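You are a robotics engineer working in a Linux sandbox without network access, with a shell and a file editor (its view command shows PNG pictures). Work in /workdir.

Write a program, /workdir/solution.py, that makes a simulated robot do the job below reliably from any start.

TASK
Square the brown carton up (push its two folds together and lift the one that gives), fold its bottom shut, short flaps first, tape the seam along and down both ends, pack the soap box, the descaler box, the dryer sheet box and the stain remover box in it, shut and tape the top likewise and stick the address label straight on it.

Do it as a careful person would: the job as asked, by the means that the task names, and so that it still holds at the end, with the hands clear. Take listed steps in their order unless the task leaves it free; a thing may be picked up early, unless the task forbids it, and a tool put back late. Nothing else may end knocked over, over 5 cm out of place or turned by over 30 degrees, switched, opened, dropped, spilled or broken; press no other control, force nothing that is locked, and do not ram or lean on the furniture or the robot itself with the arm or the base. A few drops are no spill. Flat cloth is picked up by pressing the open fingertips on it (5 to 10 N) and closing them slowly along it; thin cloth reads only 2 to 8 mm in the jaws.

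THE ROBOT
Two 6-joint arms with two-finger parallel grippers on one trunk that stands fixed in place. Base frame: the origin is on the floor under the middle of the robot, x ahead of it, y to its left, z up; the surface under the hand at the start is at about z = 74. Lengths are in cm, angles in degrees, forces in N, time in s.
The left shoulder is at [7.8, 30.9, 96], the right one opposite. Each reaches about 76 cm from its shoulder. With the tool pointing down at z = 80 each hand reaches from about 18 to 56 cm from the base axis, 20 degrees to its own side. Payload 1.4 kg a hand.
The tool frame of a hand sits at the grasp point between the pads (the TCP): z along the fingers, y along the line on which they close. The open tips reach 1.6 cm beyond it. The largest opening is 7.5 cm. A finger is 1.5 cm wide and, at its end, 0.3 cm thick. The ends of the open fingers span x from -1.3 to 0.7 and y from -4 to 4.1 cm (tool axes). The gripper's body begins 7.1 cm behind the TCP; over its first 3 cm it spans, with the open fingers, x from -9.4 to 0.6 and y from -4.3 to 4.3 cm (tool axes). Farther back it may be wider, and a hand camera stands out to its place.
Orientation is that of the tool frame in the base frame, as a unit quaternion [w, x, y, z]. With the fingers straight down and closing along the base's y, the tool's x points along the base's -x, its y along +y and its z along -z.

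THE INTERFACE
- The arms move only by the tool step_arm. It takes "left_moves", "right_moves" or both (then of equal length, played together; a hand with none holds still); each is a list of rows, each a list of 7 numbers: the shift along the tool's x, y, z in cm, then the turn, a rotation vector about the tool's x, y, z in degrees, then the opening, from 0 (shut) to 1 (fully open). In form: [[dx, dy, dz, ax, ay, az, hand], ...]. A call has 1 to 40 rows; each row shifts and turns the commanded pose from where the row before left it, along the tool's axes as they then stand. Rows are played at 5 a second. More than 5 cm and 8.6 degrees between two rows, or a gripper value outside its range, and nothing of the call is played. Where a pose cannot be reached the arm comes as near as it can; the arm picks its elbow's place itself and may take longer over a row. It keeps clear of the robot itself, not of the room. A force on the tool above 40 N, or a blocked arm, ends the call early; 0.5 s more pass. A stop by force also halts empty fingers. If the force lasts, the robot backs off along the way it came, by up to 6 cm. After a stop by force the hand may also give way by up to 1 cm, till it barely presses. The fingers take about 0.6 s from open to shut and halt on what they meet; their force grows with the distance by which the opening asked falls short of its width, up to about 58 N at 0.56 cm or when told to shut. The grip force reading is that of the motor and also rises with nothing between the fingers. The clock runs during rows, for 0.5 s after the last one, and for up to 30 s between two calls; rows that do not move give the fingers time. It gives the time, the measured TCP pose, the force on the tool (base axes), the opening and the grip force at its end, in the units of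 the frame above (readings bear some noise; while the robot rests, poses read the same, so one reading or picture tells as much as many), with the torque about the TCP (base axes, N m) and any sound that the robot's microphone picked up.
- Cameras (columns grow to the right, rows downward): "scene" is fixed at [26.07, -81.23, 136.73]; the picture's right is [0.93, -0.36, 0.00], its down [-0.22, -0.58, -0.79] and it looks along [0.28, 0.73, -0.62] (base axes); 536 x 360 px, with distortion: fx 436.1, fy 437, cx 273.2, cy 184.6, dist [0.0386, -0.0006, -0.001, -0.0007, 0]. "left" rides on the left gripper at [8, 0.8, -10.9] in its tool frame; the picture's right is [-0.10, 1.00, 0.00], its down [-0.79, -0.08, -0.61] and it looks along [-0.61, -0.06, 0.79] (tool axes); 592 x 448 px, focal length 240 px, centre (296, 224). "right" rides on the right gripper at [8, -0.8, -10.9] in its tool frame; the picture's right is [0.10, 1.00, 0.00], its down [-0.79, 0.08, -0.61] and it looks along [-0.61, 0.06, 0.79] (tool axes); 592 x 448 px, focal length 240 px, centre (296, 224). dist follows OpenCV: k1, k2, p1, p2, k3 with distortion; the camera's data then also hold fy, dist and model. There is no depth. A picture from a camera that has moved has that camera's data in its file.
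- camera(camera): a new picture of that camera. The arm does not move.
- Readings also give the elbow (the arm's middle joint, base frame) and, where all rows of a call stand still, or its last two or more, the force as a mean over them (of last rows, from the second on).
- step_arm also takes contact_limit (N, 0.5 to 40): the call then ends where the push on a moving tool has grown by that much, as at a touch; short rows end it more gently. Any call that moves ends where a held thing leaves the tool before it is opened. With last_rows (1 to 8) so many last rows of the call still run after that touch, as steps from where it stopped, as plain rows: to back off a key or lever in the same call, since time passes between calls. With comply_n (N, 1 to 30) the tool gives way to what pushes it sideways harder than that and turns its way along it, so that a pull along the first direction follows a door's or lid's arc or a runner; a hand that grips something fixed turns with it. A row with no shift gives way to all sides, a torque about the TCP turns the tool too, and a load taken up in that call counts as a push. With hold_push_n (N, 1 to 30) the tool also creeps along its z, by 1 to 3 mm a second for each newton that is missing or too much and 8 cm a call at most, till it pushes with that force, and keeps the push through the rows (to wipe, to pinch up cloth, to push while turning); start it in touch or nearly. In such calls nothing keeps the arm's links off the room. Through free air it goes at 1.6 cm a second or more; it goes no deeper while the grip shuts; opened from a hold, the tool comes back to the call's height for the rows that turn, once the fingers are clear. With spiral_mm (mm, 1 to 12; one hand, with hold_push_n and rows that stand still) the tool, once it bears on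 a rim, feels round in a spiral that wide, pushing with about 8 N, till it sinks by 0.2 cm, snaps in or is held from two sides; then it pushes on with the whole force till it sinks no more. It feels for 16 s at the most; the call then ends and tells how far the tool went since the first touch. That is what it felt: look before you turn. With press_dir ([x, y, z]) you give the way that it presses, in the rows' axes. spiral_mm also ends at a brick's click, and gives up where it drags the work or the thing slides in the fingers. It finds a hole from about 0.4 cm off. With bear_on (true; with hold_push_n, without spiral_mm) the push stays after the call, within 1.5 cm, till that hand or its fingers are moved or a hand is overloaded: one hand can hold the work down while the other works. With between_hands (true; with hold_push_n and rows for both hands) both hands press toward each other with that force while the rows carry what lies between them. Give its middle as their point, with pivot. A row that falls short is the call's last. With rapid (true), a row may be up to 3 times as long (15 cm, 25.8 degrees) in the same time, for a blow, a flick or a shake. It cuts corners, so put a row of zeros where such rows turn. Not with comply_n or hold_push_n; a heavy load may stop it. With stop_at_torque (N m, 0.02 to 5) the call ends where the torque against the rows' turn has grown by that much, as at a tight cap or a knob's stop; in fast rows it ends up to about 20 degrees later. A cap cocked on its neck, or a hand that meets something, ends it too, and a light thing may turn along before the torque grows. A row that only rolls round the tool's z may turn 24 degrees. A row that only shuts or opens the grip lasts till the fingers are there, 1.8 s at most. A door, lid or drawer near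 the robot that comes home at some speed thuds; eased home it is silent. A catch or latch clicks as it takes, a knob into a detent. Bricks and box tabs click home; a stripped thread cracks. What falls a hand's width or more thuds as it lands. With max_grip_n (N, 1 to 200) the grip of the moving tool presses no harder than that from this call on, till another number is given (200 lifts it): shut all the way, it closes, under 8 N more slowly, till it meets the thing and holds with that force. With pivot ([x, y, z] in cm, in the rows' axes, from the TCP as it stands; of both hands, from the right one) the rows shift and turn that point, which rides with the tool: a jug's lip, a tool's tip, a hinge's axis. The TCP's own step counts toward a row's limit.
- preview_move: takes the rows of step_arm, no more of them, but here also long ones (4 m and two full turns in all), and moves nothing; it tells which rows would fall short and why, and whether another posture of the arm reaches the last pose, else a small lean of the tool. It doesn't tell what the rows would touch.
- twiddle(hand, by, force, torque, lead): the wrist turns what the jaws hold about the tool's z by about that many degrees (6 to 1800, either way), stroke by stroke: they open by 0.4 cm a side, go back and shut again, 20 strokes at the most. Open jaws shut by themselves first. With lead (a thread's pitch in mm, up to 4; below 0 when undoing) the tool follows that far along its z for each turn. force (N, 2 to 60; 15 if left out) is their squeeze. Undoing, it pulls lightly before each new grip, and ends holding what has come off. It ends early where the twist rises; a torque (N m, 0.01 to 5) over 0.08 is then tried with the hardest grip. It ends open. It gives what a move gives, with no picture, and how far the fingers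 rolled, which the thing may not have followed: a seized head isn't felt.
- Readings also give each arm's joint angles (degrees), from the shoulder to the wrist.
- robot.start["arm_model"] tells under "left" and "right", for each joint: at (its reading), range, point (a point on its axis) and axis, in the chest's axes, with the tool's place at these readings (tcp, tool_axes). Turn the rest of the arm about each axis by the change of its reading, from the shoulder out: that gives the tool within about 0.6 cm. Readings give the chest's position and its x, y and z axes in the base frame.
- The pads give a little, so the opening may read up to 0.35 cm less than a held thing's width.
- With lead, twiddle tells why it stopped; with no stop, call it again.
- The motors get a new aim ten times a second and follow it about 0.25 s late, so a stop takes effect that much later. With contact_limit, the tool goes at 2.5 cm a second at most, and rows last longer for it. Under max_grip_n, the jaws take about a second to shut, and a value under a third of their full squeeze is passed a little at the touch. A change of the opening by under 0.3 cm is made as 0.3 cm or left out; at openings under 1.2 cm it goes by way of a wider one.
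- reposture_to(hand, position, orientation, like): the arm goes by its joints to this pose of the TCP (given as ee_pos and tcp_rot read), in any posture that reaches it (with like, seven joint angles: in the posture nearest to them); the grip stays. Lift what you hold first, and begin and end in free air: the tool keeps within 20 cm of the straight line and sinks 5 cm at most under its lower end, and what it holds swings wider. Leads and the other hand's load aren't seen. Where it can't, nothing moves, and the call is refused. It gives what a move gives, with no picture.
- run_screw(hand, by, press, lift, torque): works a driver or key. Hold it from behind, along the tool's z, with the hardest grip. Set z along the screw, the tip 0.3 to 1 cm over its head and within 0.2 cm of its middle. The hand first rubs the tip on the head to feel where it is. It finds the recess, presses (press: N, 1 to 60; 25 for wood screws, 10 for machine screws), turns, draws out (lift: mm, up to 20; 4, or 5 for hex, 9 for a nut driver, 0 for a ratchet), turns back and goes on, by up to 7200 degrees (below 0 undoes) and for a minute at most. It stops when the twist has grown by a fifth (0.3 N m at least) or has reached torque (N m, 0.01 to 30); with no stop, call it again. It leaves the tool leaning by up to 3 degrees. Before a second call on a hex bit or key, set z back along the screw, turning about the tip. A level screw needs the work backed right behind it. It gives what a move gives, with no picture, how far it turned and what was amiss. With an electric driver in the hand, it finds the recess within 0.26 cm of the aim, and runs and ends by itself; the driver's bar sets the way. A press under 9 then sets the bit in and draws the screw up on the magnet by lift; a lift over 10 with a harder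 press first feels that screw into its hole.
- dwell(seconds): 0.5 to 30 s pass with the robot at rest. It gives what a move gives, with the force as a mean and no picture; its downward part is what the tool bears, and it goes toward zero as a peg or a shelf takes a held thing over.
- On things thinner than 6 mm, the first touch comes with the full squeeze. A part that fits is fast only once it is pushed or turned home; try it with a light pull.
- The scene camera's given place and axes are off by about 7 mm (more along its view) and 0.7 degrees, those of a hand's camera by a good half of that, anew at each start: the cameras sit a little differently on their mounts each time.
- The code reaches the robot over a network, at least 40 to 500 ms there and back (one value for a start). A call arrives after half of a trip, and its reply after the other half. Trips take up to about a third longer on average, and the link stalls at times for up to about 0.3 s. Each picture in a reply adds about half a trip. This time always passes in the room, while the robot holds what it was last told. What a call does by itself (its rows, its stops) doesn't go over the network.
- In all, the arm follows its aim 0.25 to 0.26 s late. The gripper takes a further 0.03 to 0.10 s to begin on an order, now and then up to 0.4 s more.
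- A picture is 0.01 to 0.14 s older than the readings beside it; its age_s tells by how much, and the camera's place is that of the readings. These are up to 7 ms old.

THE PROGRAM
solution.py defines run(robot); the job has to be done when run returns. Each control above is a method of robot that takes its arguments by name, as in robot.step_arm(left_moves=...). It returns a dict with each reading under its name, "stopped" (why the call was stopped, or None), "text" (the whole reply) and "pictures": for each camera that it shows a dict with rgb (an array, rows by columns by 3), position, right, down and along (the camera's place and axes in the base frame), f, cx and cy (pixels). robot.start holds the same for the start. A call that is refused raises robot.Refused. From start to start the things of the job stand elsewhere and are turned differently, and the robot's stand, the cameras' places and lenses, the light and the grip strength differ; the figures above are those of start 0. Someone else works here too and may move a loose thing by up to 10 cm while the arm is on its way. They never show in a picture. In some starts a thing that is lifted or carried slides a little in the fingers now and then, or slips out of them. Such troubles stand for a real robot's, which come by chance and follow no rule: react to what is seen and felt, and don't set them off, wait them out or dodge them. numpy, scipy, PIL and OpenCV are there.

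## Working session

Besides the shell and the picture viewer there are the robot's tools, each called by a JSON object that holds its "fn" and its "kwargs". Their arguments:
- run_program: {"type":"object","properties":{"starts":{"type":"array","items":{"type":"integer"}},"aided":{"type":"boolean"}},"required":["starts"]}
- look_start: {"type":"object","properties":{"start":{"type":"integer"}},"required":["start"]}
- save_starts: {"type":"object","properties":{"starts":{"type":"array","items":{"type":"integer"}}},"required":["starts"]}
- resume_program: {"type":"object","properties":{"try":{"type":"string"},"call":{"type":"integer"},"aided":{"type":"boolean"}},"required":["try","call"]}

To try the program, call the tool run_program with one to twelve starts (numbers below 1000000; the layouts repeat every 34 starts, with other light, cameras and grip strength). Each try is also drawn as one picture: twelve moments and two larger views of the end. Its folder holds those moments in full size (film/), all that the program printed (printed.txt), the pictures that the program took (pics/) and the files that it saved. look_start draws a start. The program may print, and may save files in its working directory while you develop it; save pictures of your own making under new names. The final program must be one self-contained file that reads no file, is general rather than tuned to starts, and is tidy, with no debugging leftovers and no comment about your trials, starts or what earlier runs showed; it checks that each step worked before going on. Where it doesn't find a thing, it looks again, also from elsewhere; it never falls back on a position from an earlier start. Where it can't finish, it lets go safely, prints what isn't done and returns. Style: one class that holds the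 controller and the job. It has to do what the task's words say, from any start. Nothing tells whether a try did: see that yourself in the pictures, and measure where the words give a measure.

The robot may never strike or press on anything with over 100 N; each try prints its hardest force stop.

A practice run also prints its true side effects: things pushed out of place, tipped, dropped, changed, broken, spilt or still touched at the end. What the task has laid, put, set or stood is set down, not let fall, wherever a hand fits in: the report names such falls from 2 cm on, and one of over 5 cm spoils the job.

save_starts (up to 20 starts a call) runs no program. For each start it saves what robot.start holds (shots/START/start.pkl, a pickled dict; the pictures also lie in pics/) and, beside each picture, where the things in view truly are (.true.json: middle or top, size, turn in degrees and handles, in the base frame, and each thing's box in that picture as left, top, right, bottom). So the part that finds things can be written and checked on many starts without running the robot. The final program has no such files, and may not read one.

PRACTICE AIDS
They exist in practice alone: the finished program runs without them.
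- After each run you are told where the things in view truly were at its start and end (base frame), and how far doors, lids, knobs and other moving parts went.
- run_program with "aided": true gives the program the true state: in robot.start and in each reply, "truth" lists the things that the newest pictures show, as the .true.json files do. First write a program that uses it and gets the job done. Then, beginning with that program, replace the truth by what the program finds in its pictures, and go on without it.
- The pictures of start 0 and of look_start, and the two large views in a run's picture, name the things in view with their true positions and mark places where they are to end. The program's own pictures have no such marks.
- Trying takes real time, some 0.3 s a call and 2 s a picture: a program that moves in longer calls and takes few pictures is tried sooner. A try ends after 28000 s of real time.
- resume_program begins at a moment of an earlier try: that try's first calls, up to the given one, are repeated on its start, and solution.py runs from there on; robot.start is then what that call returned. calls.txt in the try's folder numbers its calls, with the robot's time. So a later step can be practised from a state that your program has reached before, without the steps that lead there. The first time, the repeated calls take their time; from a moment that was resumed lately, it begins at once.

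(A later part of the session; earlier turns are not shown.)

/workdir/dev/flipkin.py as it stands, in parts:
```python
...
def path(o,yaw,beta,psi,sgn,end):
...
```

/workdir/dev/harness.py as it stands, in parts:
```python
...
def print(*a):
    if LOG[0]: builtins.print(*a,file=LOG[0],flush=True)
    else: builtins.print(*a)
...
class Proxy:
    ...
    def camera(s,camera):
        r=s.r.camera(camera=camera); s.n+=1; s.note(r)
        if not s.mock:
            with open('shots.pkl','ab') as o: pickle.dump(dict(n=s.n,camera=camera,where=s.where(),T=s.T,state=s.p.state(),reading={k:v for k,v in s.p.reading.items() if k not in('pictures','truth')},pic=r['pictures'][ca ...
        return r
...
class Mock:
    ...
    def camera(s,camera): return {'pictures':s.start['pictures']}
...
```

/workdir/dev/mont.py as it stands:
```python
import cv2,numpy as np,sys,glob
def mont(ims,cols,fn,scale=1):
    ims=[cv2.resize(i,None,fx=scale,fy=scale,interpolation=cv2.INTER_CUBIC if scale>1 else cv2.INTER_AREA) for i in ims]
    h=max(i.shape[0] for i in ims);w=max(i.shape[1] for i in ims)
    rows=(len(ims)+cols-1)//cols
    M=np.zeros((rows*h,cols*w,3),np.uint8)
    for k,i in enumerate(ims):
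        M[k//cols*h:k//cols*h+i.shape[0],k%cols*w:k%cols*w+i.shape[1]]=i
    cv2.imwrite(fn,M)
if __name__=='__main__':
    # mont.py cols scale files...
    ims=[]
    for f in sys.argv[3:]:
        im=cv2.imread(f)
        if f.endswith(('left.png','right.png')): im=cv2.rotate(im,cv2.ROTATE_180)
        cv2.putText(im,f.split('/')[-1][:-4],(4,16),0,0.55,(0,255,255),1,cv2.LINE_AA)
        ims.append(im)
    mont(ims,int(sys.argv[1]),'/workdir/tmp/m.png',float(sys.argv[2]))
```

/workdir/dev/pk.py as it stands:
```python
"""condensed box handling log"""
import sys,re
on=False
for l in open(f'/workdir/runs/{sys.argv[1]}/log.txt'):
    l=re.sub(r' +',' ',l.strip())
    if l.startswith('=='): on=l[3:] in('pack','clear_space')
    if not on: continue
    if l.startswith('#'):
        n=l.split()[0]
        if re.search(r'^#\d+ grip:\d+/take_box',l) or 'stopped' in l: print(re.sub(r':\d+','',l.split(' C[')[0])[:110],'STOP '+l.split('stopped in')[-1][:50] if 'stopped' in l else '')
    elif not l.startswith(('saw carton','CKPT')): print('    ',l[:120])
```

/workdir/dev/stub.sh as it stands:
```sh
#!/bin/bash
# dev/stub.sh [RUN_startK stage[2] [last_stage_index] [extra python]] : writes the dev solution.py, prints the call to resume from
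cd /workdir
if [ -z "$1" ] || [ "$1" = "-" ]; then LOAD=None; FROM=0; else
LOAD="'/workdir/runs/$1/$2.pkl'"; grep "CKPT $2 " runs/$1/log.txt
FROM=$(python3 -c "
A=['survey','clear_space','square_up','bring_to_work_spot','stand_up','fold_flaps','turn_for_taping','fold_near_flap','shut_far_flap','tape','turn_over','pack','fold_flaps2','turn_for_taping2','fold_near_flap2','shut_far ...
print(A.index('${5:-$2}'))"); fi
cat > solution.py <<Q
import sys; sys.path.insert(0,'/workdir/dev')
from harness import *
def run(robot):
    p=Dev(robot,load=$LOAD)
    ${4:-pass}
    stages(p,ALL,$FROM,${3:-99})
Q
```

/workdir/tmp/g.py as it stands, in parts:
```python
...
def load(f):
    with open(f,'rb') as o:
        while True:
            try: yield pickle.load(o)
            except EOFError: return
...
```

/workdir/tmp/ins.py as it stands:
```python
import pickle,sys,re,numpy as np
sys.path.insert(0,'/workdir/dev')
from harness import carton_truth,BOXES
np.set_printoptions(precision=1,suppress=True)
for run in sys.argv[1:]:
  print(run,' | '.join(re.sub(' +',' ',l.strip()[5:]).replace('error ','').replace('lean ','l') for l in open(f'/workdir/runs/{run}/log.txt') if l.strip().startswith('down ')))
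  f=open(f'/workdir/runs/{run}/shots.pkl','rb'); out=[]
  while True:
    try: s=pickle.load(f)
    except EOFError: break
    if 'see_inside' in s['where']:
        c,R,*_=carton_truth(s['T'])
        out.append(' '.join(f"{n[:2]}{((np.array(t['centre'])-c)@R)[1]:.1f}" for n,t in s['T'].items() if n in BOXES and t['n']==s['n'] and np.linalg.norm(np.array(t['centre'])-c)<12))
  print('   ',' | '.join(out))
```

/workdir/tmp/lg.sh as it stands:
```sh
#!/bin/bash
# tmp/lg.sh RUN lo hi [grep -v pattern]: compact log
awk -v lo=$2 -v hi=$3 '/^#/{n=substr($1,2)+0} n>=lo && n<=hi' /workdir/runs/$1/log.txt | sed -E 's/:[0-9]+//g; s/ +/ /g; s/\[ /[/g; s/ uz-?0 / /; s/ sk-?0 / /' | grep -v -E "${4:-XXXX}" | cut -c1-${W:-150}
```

View /workdir/tmp/m.png

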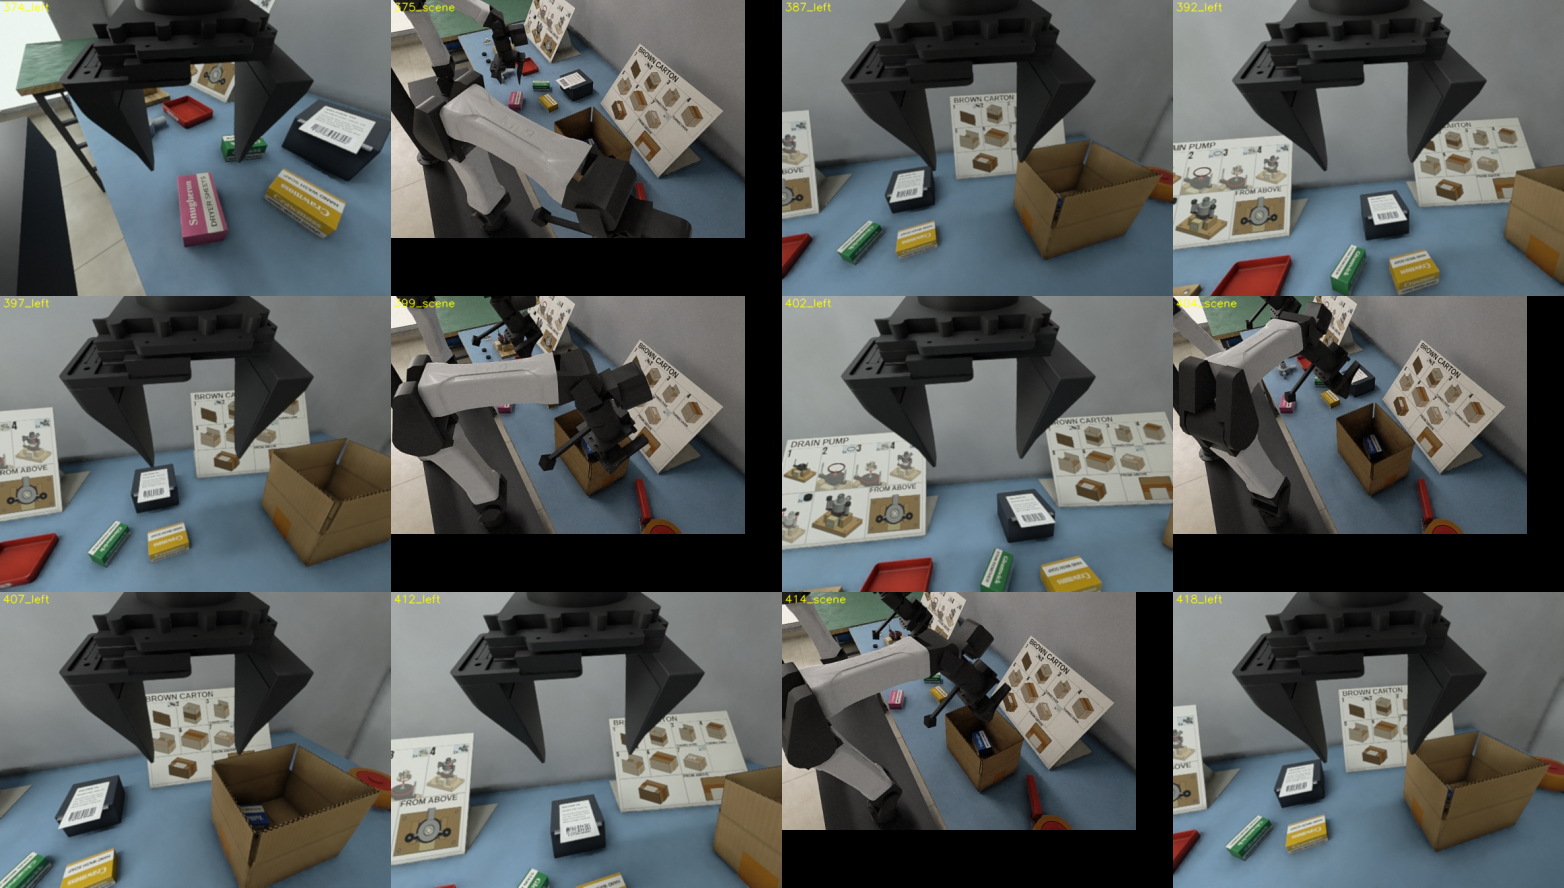

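```bash
cd /workdir; export OMP_NUM_THREADS=1 OPENBLAS_NUM_THREADS=1; python - <<'E'
import json,numpy as np
p=json.load(open('runs/106_start2005/pics/374_left.json')); print({k:p[k] for k in p if k!='rgb'})
x,y=592-205/.66,448-202/.66
d=np.array(p['along'])+np.array(p['right'])*(x-296)/240+np.array(p['down'])*(y-224)/240; o=np.array(p['position']); print(o+d*(77.6-o[2])/d[2])
E
sed -n 336,349p runs/106_start2005/calls.txt | tr '\n' ';'; sed -n 494,504p runs/106_start2005/calls.txt | tr '\n' ';'; sed -n 255,270p runs/106_start2006/calls.txt | tr '\n' ';';  sed -n 288,302p runs/106_start2009/calls.txt | tr '\n' ';'; dev/stub.sh - x 12
```

```text
{'position': [22.97, 14.96, 97.38], 'right': [-0.7979, 0.6028, 0.0035], 'down': [0.43, 0.565, 0.7042], 'along': [0.4225, 0.5634, -0.71], 'f': 240.0, 'cx': 296.0, 'cy': 224.0, 'age_s': 0.052}
[29.70968388 21.89720024 77.6       ]
336 595.0 s camera;337 599.7 s step_arm;338 604.5 s step_arm;339 604.6 s camera;340 604.7 s camera;341 605.8 s step_arm;342 607.2 s step_arm;343 608.6 s step_arm;344 609.8 s step_arm;345 610.7 s step_arm;346 611.5 s reposture_to;347 612.3 s reposture_to;348 613.5 s step_arm;349 614.7 s step_arm;494 840.0 s camera;495 843.8 s step_arm;496 846.9 s step_arm;497 847.0 s camera;498 847.1 s camera;499 849.2 s step_arm;500 850.4 s step_arm;501 851.2 s reposture_to;502 851.9 s step_arm;503 852.7 s reposture_to;504 853.5 s step_arm;255 564.1 s step_arm;256 568.1 s step_arm;257 568.5 s camera;258 569.0 s camera;259 569.6 s camera;260 573.4 s step_arm;261 577.4 s step_arm;262 580.2 s step_arm;263 581.7 s step_arm;264 583.2 s step_arm;265 585.0 s step_arm;266 586.1 s reposture_to;267 587.1 s reposture_to;268 590.8 s step_arm;269 592.1 s step_arm;270 594.0 s step_arm;288 571.1 s step_arm;289 572.6 s step_arm;290 575.0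 s step_arm;291 576.5 s step_arm;292 581.4 s step_arm;293 583.2 s step_arm;294 584.9 s step_arm;295 586.5 s step_arm;296 590.0 s step_arm;297 595.3 s step_arm;298 596.1 s reposture_to;299 597.0 s reposture_to;300 598.4 s step_arm;301 600.2 s step_arm;302 600.4 s camera;
```

{"fn": "run_program", "kwargs": {"starts": [2005,2006,2009], "aided": true}}

```text
start 2005: the program ran to its end; ended at 803 s after 439 calls; force stops 0; side effects: none; picture: runs/107_start2005/film.png
truly, at the start (base frame, cm): brown carton middle [38.1, -14.6, 74.2], turned -102.0 degrees; soap box middle [42.1, 15.2, 75.6], turned 97.0 degrees; brown carton inside top [33.8, -13.7, 81.8], turned -102.0 degrees; descaler box middle [32.3, 5.1, 76.1], turned -165.0 degrees; dryer sheet box middle [29.9, 23.3, 75.8], turned 62.0 degrees; stain remover box middle [45.6, 2.4, 75.8], turned -145.0 degrees; address label middle [55.0, 18.1, 81.5], turned -87.0 degrees; pump housing middle [32.5, 46.0, 77.2], turned -90.0 degrees; brown carton left bottom flap middle [30.5, -9.9, 74.8], turned to 0.0 degrees (shut 90.0, open 0.0); brown carton front bottom flap middle [29.5, -12.8, 74.2], turned to 0.0 degrees (shut 90.0, open 0.0); brown carton left wall middle [38.8, -11.6, 74.8], turned to 2.0 degrees (shut 90.0, open 0.0); pump gasket middle [39.9, 66.0, 81.3], turned -90.0 degrees; brown carton back bottom flap middle [26.4, -27.4, 75.1], turned to 0.0 degrees (shut 90.0, open 0.0); scrap tray middle [44.4, 47.0, 75.2], turned -90.0 degrees; brown carton right bottom flap middle [26.2, -30.5, 74.4], turned to -0.0 degrees (shut 90.0, open 0.0); brown carton back wall middle [35.1, -29.3, 75.1], turned to 178.0 degrees (shut 90.0, open 0.0)
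truly, at the end (base frame, cm): brown carton middle [45.6, -21.6, 79.2], turned -90.0 degrees; soap box middle [35.7, -27.0, 76.3], turned 88.0 degrees; brown carton inside top [38.0, -21.6, 74.8], turned -90.0 degrees; descaler box middle [42.3, -17.6, 76.8], turned 81.0 degrees; dryer sheet box middle [35.8, -17.8, 76.5], turned -89.0 degrees; stain remover box middle [42.3, -26.9, 76.5], turned -80.0 degrees; address label middle [55.0, 18.1, 81.5], turned -87.0 degrees; brown carton back top flap middle [30.2, -21.2, 88.1], turned to -1.1 degrees (shut 90.0, open 0.0); brown carton left top flap middle [37.9, -10.7, 87.7], turned to -1.2 degrees (shut 90.0, open 0.0); brown carton right top flap middle [38.0, -32.1, 87.7], turned to -0.6 degrees (shut 90.0, open 0.0); brown carton back wall middle [30.3, -21.2, 79.2], turned to 88.7 degrees (shut 90.0, open 0.0); brown carton left wall middle [37.9, -10.7, 79.2], turned to 91.3 degrees (shut 90.0, open 0.0); brown carton right wall middle [38.0, -32.1, 79.2], turned to 91.3 degrees (shut 90.0, open 0.0); brown carton front top flap middle [45.7, -21.6, 88.1], turned to -1.5 degrees (shut 90.0, open 0.0); brown carton right bottom flap middle [38.1, -28.3, 74.6], turned to 89.8 degrees (shut 90.0, open 0.0); brown carton back bottom flap middle [34.1, -21.2, 74.2], turned to 90.1 degrees (shut 90.0, open 0.0)
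truly, parts that move: brown carton left bottom flap turns from 90 (shut) to 0 (open) degrees: 0 at the start, -0.1 to 129.9 on the way, 89.8 at the end; brown carton front bottom flap turns from 90 (shut) to 0 (open) degrees: 0 at the start, -1.1 to 90.3 on the way, 90.1 at the end; brown carton left wall turns from 90 (shut) to 0 (open) degrees: 2 at the start, 2 to 135 on the way, 91.3 at the end; brown carton back bottom flap turns from 90 (shut) to 0 (open) degrees: 0 at the start, -3.4 to 90.3 on the way, 90.1 at the end; brown carton right bottom flap turns from 90 (shut) to 0 (open) degrees: -0 at the start, -0 to 117.4 on the way, 89.8 at the end; brown carton back wall turns from 90 (shut) to 0 (open) degrees: 178 at the start, 45 to 178 on the way, 88.7 at the end; brown carton right wall turns from 90 (shut) to 0 (open) degrees: 2 at the start, 2 to 135 on the way, 91.3 at the end; brown carton right top flap turns from 90 (shut) to 0 (open) degrees: -0 at the start, -0.6 to -0 on the way, -0.6 at the end

start 2006: the program ran to its end; ended at 967 s after 436 calls; force stops 0; side effects: none; picture: runs/107_start2006/film.png
truly, at the start (base frame, cm): brown carton middle [52.2, -19.9, 74.2], turned -90.0 degrees; soap box middle [41.6, 1.5, 75.6], turned 46.0 degrees; brown carton inside top [47.8, -19.9, 81.8], turned -90.0 degrees; descaler box middle [49.3, 18.7, 76.1], turned -100.0 degrees; dryer sheet box middle [51.9, 5.2, 75.8], turned -90.0 degrees; stain remover box middle [53.4, -5.3, 75.8], turned 174.0 degrees; address label middle [62.2, 14.0, 81.5], turned -75.0 degrees; brown carton left bottom flap middle [43.7, -16.9, 74.8], turned to 0.0 degrees (shut 90.0, open 0.0); brown carton front bottom flap middle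 [43.3, -19.9, 74.2], turned to 0.0 degrees (shut 90.0, open 0.0); brown carton back bottom flap middle [43.4, -34.9, 75.1], turned to 0.0 degrees (shut 90.0, open 0.0); pump housing middle [42.5, 41.0, 77.2], turned -90.0 degrees; brown carton left wall middle [52.2, -16.9, 74.8], turned to 2.0 degrees (shut 90.0, open 0.0); brown carton right bottom flap middle [43.8, -37.9, 74.4], turned to -0.0 degrees (shut 90.0, open 0.0); brown carton back wall middle [52.3, -34.9, 75.1], turned to 178.0 degrees (shut 90.0, open 0.0); brown carton right wall middle [52.3, -37.9, 74.4], turned to 2.0 degrees (shut 90.0, open 0.0); brown carton left top flap middle [60.7, -16.9, 74.8], turned to 0.0 degrees (shut 90.0, open 0.0)
truly, at the end (base frame, cm): brown carton middle [47.2, -22.4, 79.2], turned -95.0 degrees; soap box middle [43.3, -17.7, 76.3], turned -104.0 degrees; descaler box middle [37.4, -16.5, 76.8], turned -95.0 degrees; stain remover box middle [36.4, -26.6, 76.5], turned -94.0 degrees; address label middle [62.2, 14.0, 81.5], turned -75.0 degrees; brown carton right top flap middle [38.7, -32.3, 87.7], turned to 1.1 degrees (shut 90.0, open 0.0); brown carton left top flap middle [40.4, -11.2, 87.7], turned to 1.4 degrees (shut 90.0, open 0.0); brown carton back top flap middle [31.9, -21.0, 88.1], turned to -0.3 degrees (shut 90.0, open 0.0); brown carton right wall middle [38.6, -32.4, 79.2], turned to 90.2 degrees (shut 90.0, open 0.0); brown carton left wall middle [40.4, -11.1, 79.2], turned to 90.2 degrees (shut 90.0, open 0.0); brown carton back wall middle [31.9, -21.0, 79.2], turned to 89.8 degrees (shut 90.0, open 0.0); brown carton front top flap middle [47.3, -22.4, 88.1], turned to -1.5 degrees (shut 90.0, open 0.0); brown carton back bottom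 flap middle [35.7, -21.4, 74.2], turned to 90.1 degrees (shut 90.0, open 0.0); brown carton left bottom flap middle [40.1, -14.9, 74.5], turned to 89.8 degrees (shut 90.0, open 0.0); brown carton front bottom flap middle [43.4, -22.1, 74.2], turned to 90.1 degrees (shut 90.0, open 0.0); red tape gun middle [45.9, -48.8, 76.9], turned -125.0 degrees
truly, parts that move: brown carton left bottom flap turns from 90 (shut) to 0 (open) degrees: 0 at the start, 0 to 125.5 on the way, 89.8 at the end; brown carton front bottom flap turns from 90 (shut) to 0 (open) degrees: 0 at the start, -1.2 to 90.3 on the way, 90.1 at the end; brown carton back bottom flap turns from 90 (shut) to 0 (open) degrees: 0 at the start, -2.2 to 90.3 on the way, 90.1 at the end; brown carton left wall turns from 90 (shut) to 0 (open) degrees: 2 at the start, 2 to 135 on the way, 90.2 at the end; brown carton right bottom flap turns from 90 (shut) to 0 (open) degrees: -0 at the start, -0 to 117.2 on the way, 89.8 at the end; brown carton back wall turns from 90 (shut) to 0 (open) degrees: 178 at the start, 45 to 178 on the way, 89.8 at the end; brown carton right wall turns from 90 (shut) to 0 (open) degrees: 2 at the start, 2 to 135 on the way, 90.2 at the end; brown carton left top flap turns from 90 (shut) to 0 (open) degrees: 0 at the start, -1.8 to 1.7 on the way, 1.4 at the end

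start 2009: the program ran to its end; ended at 822 s after 411 calls; force stops 0; side effects: none; picture: runs/107_start2009/film.png
truly, at the start (base frame, cm): brown carton middle [42.4, -1.5, 74.2], turned -90.0 degrees; soap box middle [29.6, 16.2, 75.6], turned 169.0 degrees; brown carton inside top [37.9, -1.5, 81.8], turned -90.0 degrees; descaler box middle [44.7, 35.2, 76.1], turned 68.0 degrees; dryer sheet box middle [46.5, 22.9, 75.8], turned 116.0 degrees; stain remover box middle [57.9, 13.4, 75.8], turned -13.0 degrees; address label middle [56.9, 25.5, 81.5], turned -90.0 degrees; brown carton front bottom flap middle [33.5, -1.5, 74.2], turned to 0.0 degrees (shut 90.0, open 0.0); brown carton left bottom flap middle [33.9, 1.5, 74.8], turned to 0.0 degrees (shut 90.0, open 0.0); brown carton back bottom flap middle [33.5, -16.5, 75.1], turned to 0.0 degrees (shut 90.0, open 0.0); brown carton left wall middle [42.4, 1.5, 74.8], turned to 2.0 degrees (shut 90.0, open 0.0); brown carton back wall middle [42.4, -16.5, 75.1], turned to 178.0 degrees (shut 90.0, open 0.0); brown carton left top flap middle [50.9, 1.5, 74.8], turned to 0.0 degrees (shut 90.0, open 0.0); brown carton front top flap middle [51.3, -1.5, 74.2], turned to 0.0 degrees (shut 90.0, open 0.0); brown carton back top flap middle [51.3, -16.5, 75.1], turned to 0.0 degrees (shut 90.0, open 0.0); label feeder middle [59.5, 25.5, 77.7], turned -90.0 degrees
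truly, at the end (base frame, cm): brown carton middle [48.0, -20.2, 79.2], turned -86.0 degrees; soap box middle [43.5, -14.8, 76.3], turned -87.0 degrees; dryer sheet box middle [44.6, -25.3, 76.5], turned 94.0 degrees; stain remover box middle [38.5, -25.3, 76.5], turned 93.0 degrees; address label middle [56.9, 25.5, 81.5], turned -90.0 degrees; brown carton right top flap middle [41.1, -31.4, 87.7], turned to -0.2 degrees (shut 90.0, open 0.0); brown carton back top flap middle [32.7, -21.2, 88.1], turned to 0.5 degrees (shut 90.0, open 0.0); brown carton left top flap middle [39.6, -10.2, 87.7], turned to 1.5 degrees (shut 90.0, open 0.0); brown carton right wall middle [41.1, -31.4, 79.2], turned to 90.5 degrees (shut 90.0, open 0.0); brown carton left wall middle [39.6, -10.1, 79.2], turned to 90.5 degrees (shut 90.0, open 0.0); brown carton back wall middle [32.7, -21.2, 79.2], turned to 89.5 degrees (shut 90.0, open 0.0); brown carton front top flap middle [48.1, -20.2, 88.1], turned to -1.5 degrees (shut 90.0, open 0.0); brown carton right bottom flap middle [40.9, -27.6, 74.6], turned to 89.8 degrees (shut 90.0, open 0.0); red tape gun middle [45.5, -47.5, 76.9], turned -131.0 degrees; label feeder middle [59.5, 25.5, 77.7], turned -90.0 degrees
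truly, parts that move: brown carton front bottom flap turns from 90 (shut) to 0 (open) degrees: 0 at the start, -0.2 to 90.3 on the way, 90.1 at the end; brown carton left bottom flap turns from 90 (shut) to 0 (open) degrees: 0 at the start, -0.4 to 128.7 on the way, 89.8 at the end; brown carton back bottom flap turns from 90 (shut) to 0 (open) degrees: 0 at the start, -2.1 to 90.3 on the way, 90.1 at the end; brown carton left wall turns from 90 (shut) to 0 (open) degrees: 2 at the start, 2 to 135 on the way, 90.5 at the end; brown carton back wall turns from 90 (shut) to 0 (open) degrees: 178 at the start, 45 to 178 on the way, 89.5 at the end; brown carton left top flap turns from 90 (shut) to 0 (open) degrees: 0 at the start, -0.8 to 4 on the way, 1.5 at the end; brown carton front top flap turns from 90 (shut) to 0 (open) degrees: 0 at the start, -3.1 to 3.2 on the way, -1.5 at the end; brown carton back top flap turns from 90 (shut) to 0 (open) degrees: 0 at the start, -2.7 to 3 on the way, 0.5 at the end
```

```bash
cd /workdir; export OMP_NUM_THREADS=1 OPENBLAS_NUM_THREADS=1; python tmp/ins.py 107_start2005 107_start2006 107_start2009; python dev/pk.py 107_start2005 | grep -v "grip/take_box/put_in" | sed -n 5,40p | cut -c1-110; tmp/lg.sh 107_start2006 255 272 | cut -c1-130; tmp/lg.sh 107_start2009 280 300 | cut -c1-100
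```

```text
107_start2005 1 -1 l20 [ 0.4 -1. 0.5] | 1 1 l2 [ 0.2 0.1 -1. ] | -1 -1 l20 [ 0. -0.5 -0. ] | -1 1 l2 [-0.4 0.2 -0. ]
    de-2.9 | de-4.3 dr2.2 | de-4.2 dr2.3 st-3.2 | so2.3 de-4.3 dr2.2 st-4.3
107_start2006 1 -1 l20 [ 0.4 -1.1 0.7] | 1 1 l2 [ 0.4 -0.4 -0.1] | -1 -1 l20 [-0.3 -0.3 -0.3] | -1 1 l2 [-0.1 -0.1 0. ]
    so-2.6 | so-3.4 de2.6 | so-3.4 de2.5 dr-3.0 | so-3.4 de2.6 dr-3.6 st2.7
107_start2009 1 -1 l20 [-0.3 -0.4 -0.5] | 1 1 l2 [ 0.5 -0.1 -0.1] | -1 -1 l20 [-0.3 -0.2 -0.2] | -1 1 l2 [-0.3 0.2 -0. ]
    so-3.4 | so-3.6 de2.6 | so-3.6 de2.6 dr-3.5 | so-3.6 de2.6 dr-3.9 st2.2
     == pack
     saw descaler box moved [ 0.9 1.1 -9.4] err [-0.3 0.1 -0.1] q0.88
#306 grip/take_box/move_box/fetch/pack L[32.8 6.3 76.4] e0.3 F0 g4.67 
     moved desc l [31.5 5.2] -> [29. 0.] 107 c0.0
     saw descaler box moved [0.4 0.4 1.2] err [0.1 0.7 0.2] q0.87
     down 1 -1 lean 20 error [ 0.4 -1. 0.5]
     inside descaler box [17. 0. 0. 0.]
     saw dryer sheet box moved [0.8 0.4 1.7] err [-0.3 0.3 -1.2] q0.91
#341 grip/take_box/move_box/fetch/pack L[29.6 23.9 75.7] e0.2 F1 g5.03 
     moved drye l [28.8 23.1] -> [29. 0.] 108 c0.0
     saw dryer sheet box moved [ 0.1 -0.1 0.7] err [ 0. 0.3 -1.3] q0.38
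     down 1 1 lean 2 error [ 0.2 0.1 -1. ]
     inside dryer sheet box [ 0. 38. 0. 0.]
     saw stain remover box moved [ 0.2 0.1 -0.5] err [-0.1 0.2 -0.5] q0.90
#375 grip/take_box/move_box/fetch/pack L[41.4 24.9 75.8] e0.4 F2 g3.88 
     moved stai l [41. 25.] -> [29. 0.] 114 c0.0
     saw stain remover box moved [0.3 0.4 0.9] err [ 0.1 0.7 -0.1] q0.84
     down -1 -1 lean 20 error [ 0. -0.5 -0. ]
     inside stain remover box [ 0. 0. 13. 0.]
     saw soap box moved [0.9 0.7 0.3] err [-0.1 0.5 -0.2] q0.92
#410 grip/take_box/move_box/fetch/pack L[41.8 17.1 76. ] e0.2 F3 g5.20 
     moved soap l [41.1 15. ] -> [29. 0.] 122 c0.0
     saw soap box moved [-0.7 0.6 2.3] err [-0.1 0.9 1.3] q0.54
     down -1 1 lean 2 error [-0.4 0.2 -0. ]
     inside soap box [ 0. 0. 3. 20.]
#255 roll/tape_seam/tape R[28.9 1.3 104.2] e1.8 F3 g2.16 C[43.7 -19.6 86.6] y130 w-90 
 roller error [-0.3 0. -0.1]
#256 roll/tape_seam/tape R[29.4 0.4 104.1] e3.9 F8 g2.16 C[43.7 -19.7 86.6] y130 w-90 {'heard': 'rip'}
 roller error [0.3 -0.5 -0.3]
#257 roll/tape_seam/tape R[29.6 0.5 104. ] e3.7 F6 g2.16 C[43.7 -19.7 86.6] y130 w-90 
 roller error [0.3 -0.2 -0.2]
#258 roll/tape_seam/tape R[29.8 0.6 102.7] e3.7 F8 g2.16 C[43.7 -19.7 86.6] y130 w-90 {'heard': 'rip'}
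 roller error [0.3 0.2 -0.1]
#259 roll/tape_seam/tape R[29.7 0.6 101.3] e3.7 F6 g2.16 C[43.7 -19.7 86.6] y130 w-90 {'heard': 'rip'}
 roller error [0.3 0.1 0. ]
#260 roll/tape_seam/tape R[29.7 0.6 100.1] e3.7 F7 g2.16 C[43.7 -19.7 86.6] y130 w-90 
 roller error [0.3 0. 0. ]
#261 roll/tape_seam/tape R[29.4 0.7 100.1] e2.0 F4 g2.16 C[43.7 -19.7 86.6] y130 w-90 
 roller error [-0. -0. 0.]
#262 roll/tape_seam/tape R[28.7 1.8 100.9] e1.9 F4 g2.16 C[43.7 -19.7 86.6] y130 w-90 
 roller error [-0.2 0.1 -0. ]
#263 roll/tape_seam/tape R[24.9 6. 103.5] e1.8 F6 g2.16 C[43.7 -19.7 86.6] y130 w-90 {'heard': 'snap'}
 roller error [-0. -0.1 -0.1]
#264 roll/tape_seam/tape R[27.1 3.5 109.5] e2.3 F4 g2.16 C[43.7 -19.7 86.6] y130 w-90 
 roller error [-0.2 -0. 0.2]
#265 roll/tape_seam/tape R[33.8 -4.6 113.4] e3.3 F5 g2.16 C[43.7 -19.7 86.6] y130 w-90 
 roller error [-0. 0.2 0.1]
#266 tape_seam/tape L[43. -10.8 93.7] e0.1 F2 g0.00 C[43.7 -19.7 86.6] y130 w-90 
#267 tape_seam/tape L[43.2 -4.2 96.8] e0.4 F5 g0.00 C[43.7 -19.7 86.6] y130 w-90 
 tape [whole True
#268 travel/put_gun_down/tape_seam/tape R[46.4 -44.4 79.7] e1.9 F5 g2.16 C[43.7 -19.7 86.6] y130 w-90 
#269 lay_gun_down/put_gun_down/tape_seam/tape R[46.6 -44.5 75.3] e0.9 F3 g2.16 C[43.7 -19.7 86.6] y130 w-90 
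#270 grip/release_gun/lay_gun_down/put_gun_down R[46.8 -44.5 74.8] e0.3 F0 g7.48 C[43.7 -19.7 86.6] y130 w-90 
#271 release_gun/lay_gun_down/put_gun_down/tape_se R[46.5 -44.5 81.4] e0.5 F2 g7.48 C[43.7 -19.7 86.6] y130 w-90 
#272 travel/go_and_look/see_tape/tape R[34.7 -33.8 101. ] e0.3 F4 g7.48 C[43.7 -19.7 86.6] y130 w-90 
#281 travel/park/fetch/pack L[25. 48.1 97.6] e0.4 F1 g7.47 C[39. -20.2 79.2] y94 w90 
#282 travel/take_box/put_in/fetch/pack R[43.4 -2.8 85.8] e0.2 F1 g7.22 C[39. -20.2 79.2] y93 w90 
 saw soap box moved [0.1 -0.3 1.4] err [-0.5 0.4 1.6] q0.65
#285 travel/take_box/put_in/fetch/pack R[43.5 -3. 82.8] e0.3 F4 g7.22 C[39. -20.2 79.2] y93 w90 
#286 reach/take_box/put_in/fetch/pack R[43.7 -3.1 79.2] e0.5 F1 g7.22 C[39. -20.2 79.2] y93 w90 
#287 reach/take_box/put_in/fetch/pack R[43.7 -3. 75.9] e0.3 F1 g7.22 C[39. -20.2 79.2] y93 w90 
#288 grip/take_box/put_in/fetch/pack R[43.7 -3.1 75.7] e0.2 F1 g5.00 C[39. -20.2 79.2] y93 w90 
#289 take_box/put_in/fetch/pack R[43.3 -3.5 81.9] e0.8 F2 g5.00 C[39. -20.2 79.2] y93 w90 
#290 travel/put_in/fetch/pack R[37.8 -14.7 95.4] e0.3 F2 g5.00 C[39. -20.2 79.2] y93 w90 
#291 put_in/fetch/pack R[41.4 -12.7 82.2] e0.4 F2 g5.00 C[39. -20.2 79.2] y93 w90 
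#292 put_in/fetch/pack R[41.1 -12.1 77.7] e2.0 F5 g5.00 C[39. -20.2 79.2] y93 w90 
 down 1 -1 lean 20 error [-0.3 -0.4 -0.5]
#293 let_go/put_in/fetch/pack R[41.2 -12. 77.7] e2.1 F6 g5.88 C[39. -20.2 79.2] y93 w90 
#294 put_in/fetch/pack R[42.7 -12.1 80.9] e0.4 F1 g5.88 C[40. -20.1 79.2] y95 w90 sk-1 
#295 put_in/fetch/pack R[37.9 -14.5 95.2] e0.3 F3 g5.88 C[40. -20.1 79.2] y95 w90 sk-1 
#296 travel/put_in/fetch/pack R[38. -14.5 95.2] e0.3 F1 g7.47 C[40. -20.1 79.2] y95 w90 sk-1 
 inside soap box [19. 0. 0. 0.]
#298 travel/go_and_look/look_at_carton/see_carton L[31.8 1.2 100.9] e0.2 F2 g7.47 C[40. -20.1 79.2] 
#299 travel/go_and_look/look_at_carton/see_carton R[29.2 -32.7 101.1] e0.2 F2 g7.47 C[40. -20.2 79.2
 saw carton: moved [1. -0.1 0. ] err [-0.4 0.2 0.2] yaw 0.1 skew -0.4 flaps [0.3 2.8] q0.86
```

```bash
cd /workdir; cat > solution.py <<'E'
import sys; sys.path.insert(0,'/workdir/dev')
import harness
def run(robot):
    r=robot.start
    print(r['stopped'])
    for h in('left','right'): print(h,r[h+'_ee_pos'],r[h+'_tcp_rot'],r[h+'_force'],r[h+'_moment'],r[h+'_finger_gap'],r[h+'_joint angles'])
    for c in('scene','left','right'): robot.camera(camera=c)
E
python - <<'E'
import re,glob,numpy as np
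F=[]
for f in glob.glob('/workdir/runs/10[27]_*/log.txt')+glob.glob('/workdir/runs/092_*/log.txt'):
    for l in open(f):
        m=re.match(r'#(\d+) reach:\d+/(\w+)\S* [LR]\[[^\]]*\] e([\d.]+) F(\d+)',l)
        if m: F.append((int(m[4]),m[2],float(m[3]),f[14:26],m[1]))
F.sort(reverse=True); print(len(F),np.percentile([f[0] for f in F],[50,90,99])); print(F[:14])
E
```

```text
1650 [1. 3. 8.]
[(30, 'take_box', 6.9, '102_start428', '334'), (28, 'take_box', 6.1, '092_start364', '347'), (28, 'grasp_gun', 8.1, '092_start353', '579'), (28, 'grasp_gun', 7.7, '092_start353', '578'), (28, 'grasp_gun', 7.7, '092_start353', '567'), (28, 'grasp_gun', 7.7, '092_start353', '566'), (27, 'grasp_gun', 8.1, '092_start353', '568'), (26, 'grasp_gun', 7.2, '092_start353', '577'), (13, 'take_box', 2.6, '092_start364', '352'), (13, 'grasp_gun', 3.0, '092_start353', '576'), (12, 'grasp_gun', 3.6, '092_start353', '565'), (11, 'set_down', 1.8, '107_start200', '415'), (9, 'set_down', 3.4, '102_start428', '35'), (9, 'grasp_gun', 2.6, '092_start353', '564')]
```

{"fn": "resume_program", "kwargs": {"try": "106_start2009", "call": 297, "aided": true}}

```text
start 2009: the program ran to its end; ended at 596 s after 3 calls; force stops 1, the hardest at 40 N; side effects: parcel left top is still touched; picture: runs/108_start2009/film.png
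truly, at the start (base frame, cm): brown carton middle [42.4, -1.5, 74.2], turned -90.0 degrees; soap box middle [29.6, 16.2, 75.6], turned 169.0 degrees; brown carton inside top [37.9, -1.5, 81.8], turned -90.0 degrees; descaler box middle [44.7, 35.2, 76.1], turned 68.0 degrees; dryer sheet box middle [46.5, 22.9, 75.8], turned 116.0 degrees; stain remover box middle [57.9, 13.4, 75.8], turned -13.0 degrees; address label middle [56.9, 25.5, 81.5], turned -90.0 degrees; brown carton front bottom flap middle [33.5, -1.5, 74.2], turned to 0.0 degrees (shut 90.0, open 0.0); brown carton left bottom flap middle [33.9, 1.5, 74.8], turned to 0.0 degrees (shut 90.0, open 0.0); brown carton back bottom flap middle [33.5, -16.5, 75.1], turned to 0.0 degrees (shut 90.0, open 0.0); brown carton left wall middle [42.4, 1.5, 74.8], turned to 2.0 degrees (shut 90.0, open 0.0); brown carton back wall middle [42.4, -16.5, 75.1], turned to 178.0 degrees (shut 90.0, open 0.0); brown carton left top flap middle [50.9, 1.5, 74.8], turned to 0.0 degrees (shut 90.0, open 0.0); brown carton front top flap middle [51.3, -1.5, 74.2], turned to 0.0 degrees (shut 90.0, open 0.0); brown carton back top flap middle [51.3, -16.5, 75.1], turned to 0.0 degrees (shut 90.0, open 0.0); label feeder middle [59.5, 25.5, 77.7], turned -90.0 degrees
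truly, at the end (base frame, cm): brown carton middle [47.9, -20.3, 79.2], turned -90.0 degrees; soap box middle [43.5, -14.2, 76.3], turned -92.0 degrees; brown carton inside top [40.2, -20.3, 74.8], turned -90.0 degrees; descaler box middle [35.3, 0.0, 76.1], turned -30.0 degrees; dryer sheet box middle [46.5, 22.9, 75.8], turned 116.0 degrees; stain remover box middle [58.0, 13.7, 75.8], turned -16.0 degrees; address label middle [56.9, 25.5, 81.5], turned -90.0 degrees; brown carton left top flap middle [40.2, -9.6, 87.7], turned to 1.8 degrees (shut 90.0, open 0.0); brown carton left wall middle [40.2, -9.5, 79.2], turned to 90.8 degrees (shut 90.0, open 0.0); brown carton back top flap middle [32.5, -20.0, 88.1], turned to 0.7 degrees (shut 90.0, open 0.0); brown carton left bottom flap middle [40.1, -13.3, 74.6], turned to 89.9 degrees (shut 90.0, open 0.0); brown carton back wall middle [32.5, -20.0, 79.2], turned to 89.2 degrees (shut 90.0, open 0.0); brown carton front top flap middle [47.8, -20.3, 88.1], turned to 0.5 degrees (shut 90.0, open 0.0); brown carton back bottom flap middle [36.3, -20.0, 74.2], turned to 90.2 degrees (shut 90.0, open 0.0); pump housing middle [37.5, 56.0, 77.2], turned -90.0 degrees; brown carton front bottom flap middle [44.0, -20.3, 74.2], turned to 90.2 degrees (shut 90.0, open 0.0)
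truly, parts that move: brown carton front bottom flap turns from 90 (shut) to 0 (open) degrees: 0 at the start, -0.2 to 90.3 on the way, 90.2 at the end; brown carton left bottom flap turns from 90 (shut) to 0 (open) degrees: 0 at the start, -0.1 to 135.5 on the way, 89.9 at the end; brown carton back bottom flap turns from 90 (shut) to 0 (open) degrees: 0 at the start, -2.2 to 90.3 on the way, 90.2 at the end; brown carton left wall turns from 90 (shut) to 0 (open) degrees: 2 at the start, 2 to 135 on the way, 90.8 at the end; brown carton back wall turns from 90 (shut) to 0 (open) degrees: 178 at the start, 45 to 178 on the way, 89.2 at the end; brown carton left top flap turns from 90 (shut) to 0 (open) degrees: 0 at the start, -0.9 to 1.8 on the way, 1.8 at the end; brown carton front top flap turns from 90 (shut) to 0 (open) degrees: 0 at the start, 0 to 3.6 on the way, 0.5 at the end; brown carton back top flap turns from 90 (shut) to 0 (open) degrees: 0 at the start, -1.8 to 1.8 on the way, 0.7 at the end
stopped in row 20 (right hand): the force on the tool passed its limit at 40 N (the readings are from after the stop); the commanded pose is now the measured one
left [25.38, 47.52, 99.05] [0.105, -0.314, 0.943, 0.013] [-0.6, 0.6, -0.3] [0.04, 0.0, 0.02] 7.47 [-43.4, -3.5, 0.0, 104.7, 67.3, 86.4, -6.2]
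right [34.3, 1.43, 89.62] [-0.175, 0.244, 0.95, 0.09] [-2.5, -1.2, -0.1] [0.01, 0.03, 0.0] 7.1 [34.6, 44.3, 0.0, 69.2, 72.3, 68.0, 62.3]
```

{"fn": "resume_program", "kwargs": {"try": "106_start2006", "call": 265, "aided": true}}

```text
start 2006: the program ran to its end; ended at 587 s after 3 calls; force stops 1, the hardest at 40 N; side effects: none; picture: runs/109_start2006/film.png
truly, at the start (base frame, cm): brown carton middle [52.2, -19.9, 74.2], turned -90.0 degrees; soap box middle [41.6, 1.5, 75.6], turned 46.0 degrees; brown carton inside top [47.8, -19.9, 81.8], turned -90.0 degrees; descaler box middle [49.3, 18.7, 76.1], turned -100.0 degrees; dryer sheet box middle [51.9, 5.2, 75.8], turned -90.0 degrees; stain remover box middle [53.4, -5.3, 75.8], turned 174.0 degrees; address label middle [62.2, 14.0, 81.5], turned -75.0 degrees; brown carton left bottom flap middle [43.7, -16.9, 74.8], turned to 0.0 degrees (shut 90.0, open 0.0); brown carton front bottom flap middle [43.3, -19.9, 74.2], turned to 0.0 degrees (shut 90.0, open 0.0); brown carton back bottom flap middle [43.4, -34.9, 75.1], turned to 0.0 degrees (shut 90.0, open 0.0); pump housing middle [42.5, 41.0, 77.2], turned -90.0 degrees; brown carton left wall middle [52.2, -16.9, 74.8], turned to 2.0 degrees (shut 90.0, open 0.0); brown carton right bottom flap middle [43.8, -37.9, 74.4], turned to -0.0 degrees (shut 90.0, open 0.0); brown carton back wall middle [52.3, -34.9, 75.1], turned to 178.0 degrees (shut 90.0, open 0.0); brown carton right wall middle [52.3, -37.9, 74.4], turned to 2.0 degrees (shut 90.0, open 0.0); brown carton left top flap middle [60.7, -16.9, 74.8], turned to 0.0 degrees (shut 90.0, open 0.0)
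truly, at the end (base frame, cm): brown carton middle [43.3, -20.8, 89.5], turned -95.0 degrees; soap box middle [38.8, 7.0, 75.6], turned -30.0 degrees; descaler box middle [49.3, 18.7, 76.1], turned -100.0 degrees; dryer sheet box middle [50.7, 7.2, 75.8], turned 0.0 degrees; address label middle [62.2, 14.0, 81.5], turned -75.0 degrees; brown carton left wall middle [44.3, -10.0, 81.9], turned to 91.5 degrees (shut 90.0, open 0.0); brown carton right wall middle [42.3, -31.2, 81.8], turned to 91.5 degrees (shut 90.0, open 0.0); brown carton left top flap middle [35.9, -9.2, 81.9], turned to 0.9 degrees (shut 90.0, open 0.0); brown carton right top flap middle [33.9, -30.4, 81.9], turned to 0.0 degrees (shut 90.0, open 0.0); brown carton right bottom flap middle [47.3, -27.9, 82.0], turned to 89.9 degrees (shut 90.0, open 0.0); brown carton left bottom flap middle [48.6, -14.2, 81.8], turned to 89.9 degrees (shut 90.0, open 0.0); brown carton front top flap middle [34.5, -20.0, 89.5], turned to 1.0 degrees (shut 90.0, open 0.0); brown carton front bottom flap middle [48.3, -21.3, 85.7], turned to 90.2 degrees (shut 90.0, open 0.0); brown carton back bottom flap middle [48.4, -20.9, 78.0], turned to 90.3 degrees (shut 90.0, open 0.0); red tape gun middle [46.4, -48.6, 76.9], turned -126.0 degrees; label feeder middle [64.7, 14.7, 77.7], turned -75.0 degrees
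truly, parts that move: brown carton left bottom flap turns from 90 (shut) to 0 (open) degrees: 0 at the start, 0 to 127.8 on the way, 89.9 at the end; brown carton front bottom flap turns from 90 (shut) to 0 (open) degrees: 0 at the start, -1.2 to 90.3 on the way, 90.2 at the end; brown carton back bottom flap turns from 90 (shut) to 0 (open) degrees: 0 at the start, -3 to 90.3 on the way, 90.3 at the end; brown carton left wall turns from 90 (shut) to 0 (open) degrees: 2 at the start, 2 to 135 on the way, 91.5 at the end; brown carton right bottom flap turns from 90 (shut) to 0 (open) degrees: -0 at the start, -0.4 to 120 on the way, 89.9 at the end; brown carton back wall turns from 90 (shut) to 0 (open) degrees: 178 at the start, 45 to 178 on the way, 88.5 at the end; brown carton right wall turns from 90 (shut) to 0 (open) degrees: 2 at the start, 2 to 135 on the way, 91.5 at the end; brown carton left top flap turns from 90 (shut) to 0 (open) degrees: 0 at the start, 0 to 1.4 on the way, 0.9 at the end
stopped in row 4 (left hand): the force on the tool passed its limit at 40 N (the readings are from after the stop); the commanded pose is now the measured one
left [40.96, -7.96, 88.99] [0.282, 0.012, 0.882, -0.378] [0.3, 0.1, 0.0] [0.03, 0.04, 0.0] 0.0 [40.3, 26.3, 0.0, 114.0, -15.7, 78.6, 44.8]
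right [40.7, -32.85, 89.65] [0.449, -0.002, 0.829, 0.334] [-0.3, -0.3, 0.8] [-0.01, 0.02, -0.03] 0.0 [-28.2, 7.0, 0.0, 142.0, -15.5, 32.9, -2.1]
```

```bash
cd /workdir; cp tmp/sol_106.py solution.py; ls runs/10[89]*/pics
```

```text
runs/108_start2009/pics:
344_scene.json
344_scene.png
345_left.json
345_left.png
346_right.json
346_right.png

runs/109_start2006/pics:
312_scene.json
312_scene.png
313_left.json
313_left.png
314_right.json
314_right.png
```

```bash
cd /workdir; export OMP_NUM_THREADS=1 OPENBLAS_NUM_THREADS=1; python - <<'E'
import sys,cv2,glob; sys.path.insert(0,'dev')
from mont import mont
ims=[]
for f in ['108_start2009/pics/344_scene','108_start2009/pics/345_left','108_start2009/pics/346_right','109_start2006/pics/312_scene','109_start2006/pics/313_left','109_start2006/pics/314_right']:
    im=cv2.imread(f'runs/{f}.png'); ims.append(im if 'scene' in f else cv2.rotate(im,cv2.ROTATE_180))
mont(ims,3,'/workdir/tmp/m.png',0.8)
E
sed -n 236,282p runs/106_start2006/calls.txt | awk '{printf "%s:%s%s ", $1,$2,substr($4,1,1)}'
```

```text
236:515.3s 237:523.5s 238:526.5s 239:528.6s 240:530.1s 241:533.2s 242:535.5s 243:535.8c 244:536.4c 245:536.9c 246:542.1s 247:545.7s 248:548.5s 249:550.4s 250:551.7s 251:553.7s 252:556.0s 253:557.2s 254:560.5s 255:564.1s 256:568.1s 257:568.5c 258:569.0c 259:569.6c 260:573.4s 261:577.4s 262:580.2s 263:581.7s 264:583.2s 265:585.0s 266:586.1r 267:587.1r 268:590.8s 269:592.1s 270:594.0s 271:597.2s 272:600.5s 273:603.6s 274:603.9c 275:604.5c 276:605.0c 277:609.9s 278:613.7s 279:616.6s 280:618.1s 281:619.5s 282:621.2s 
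```

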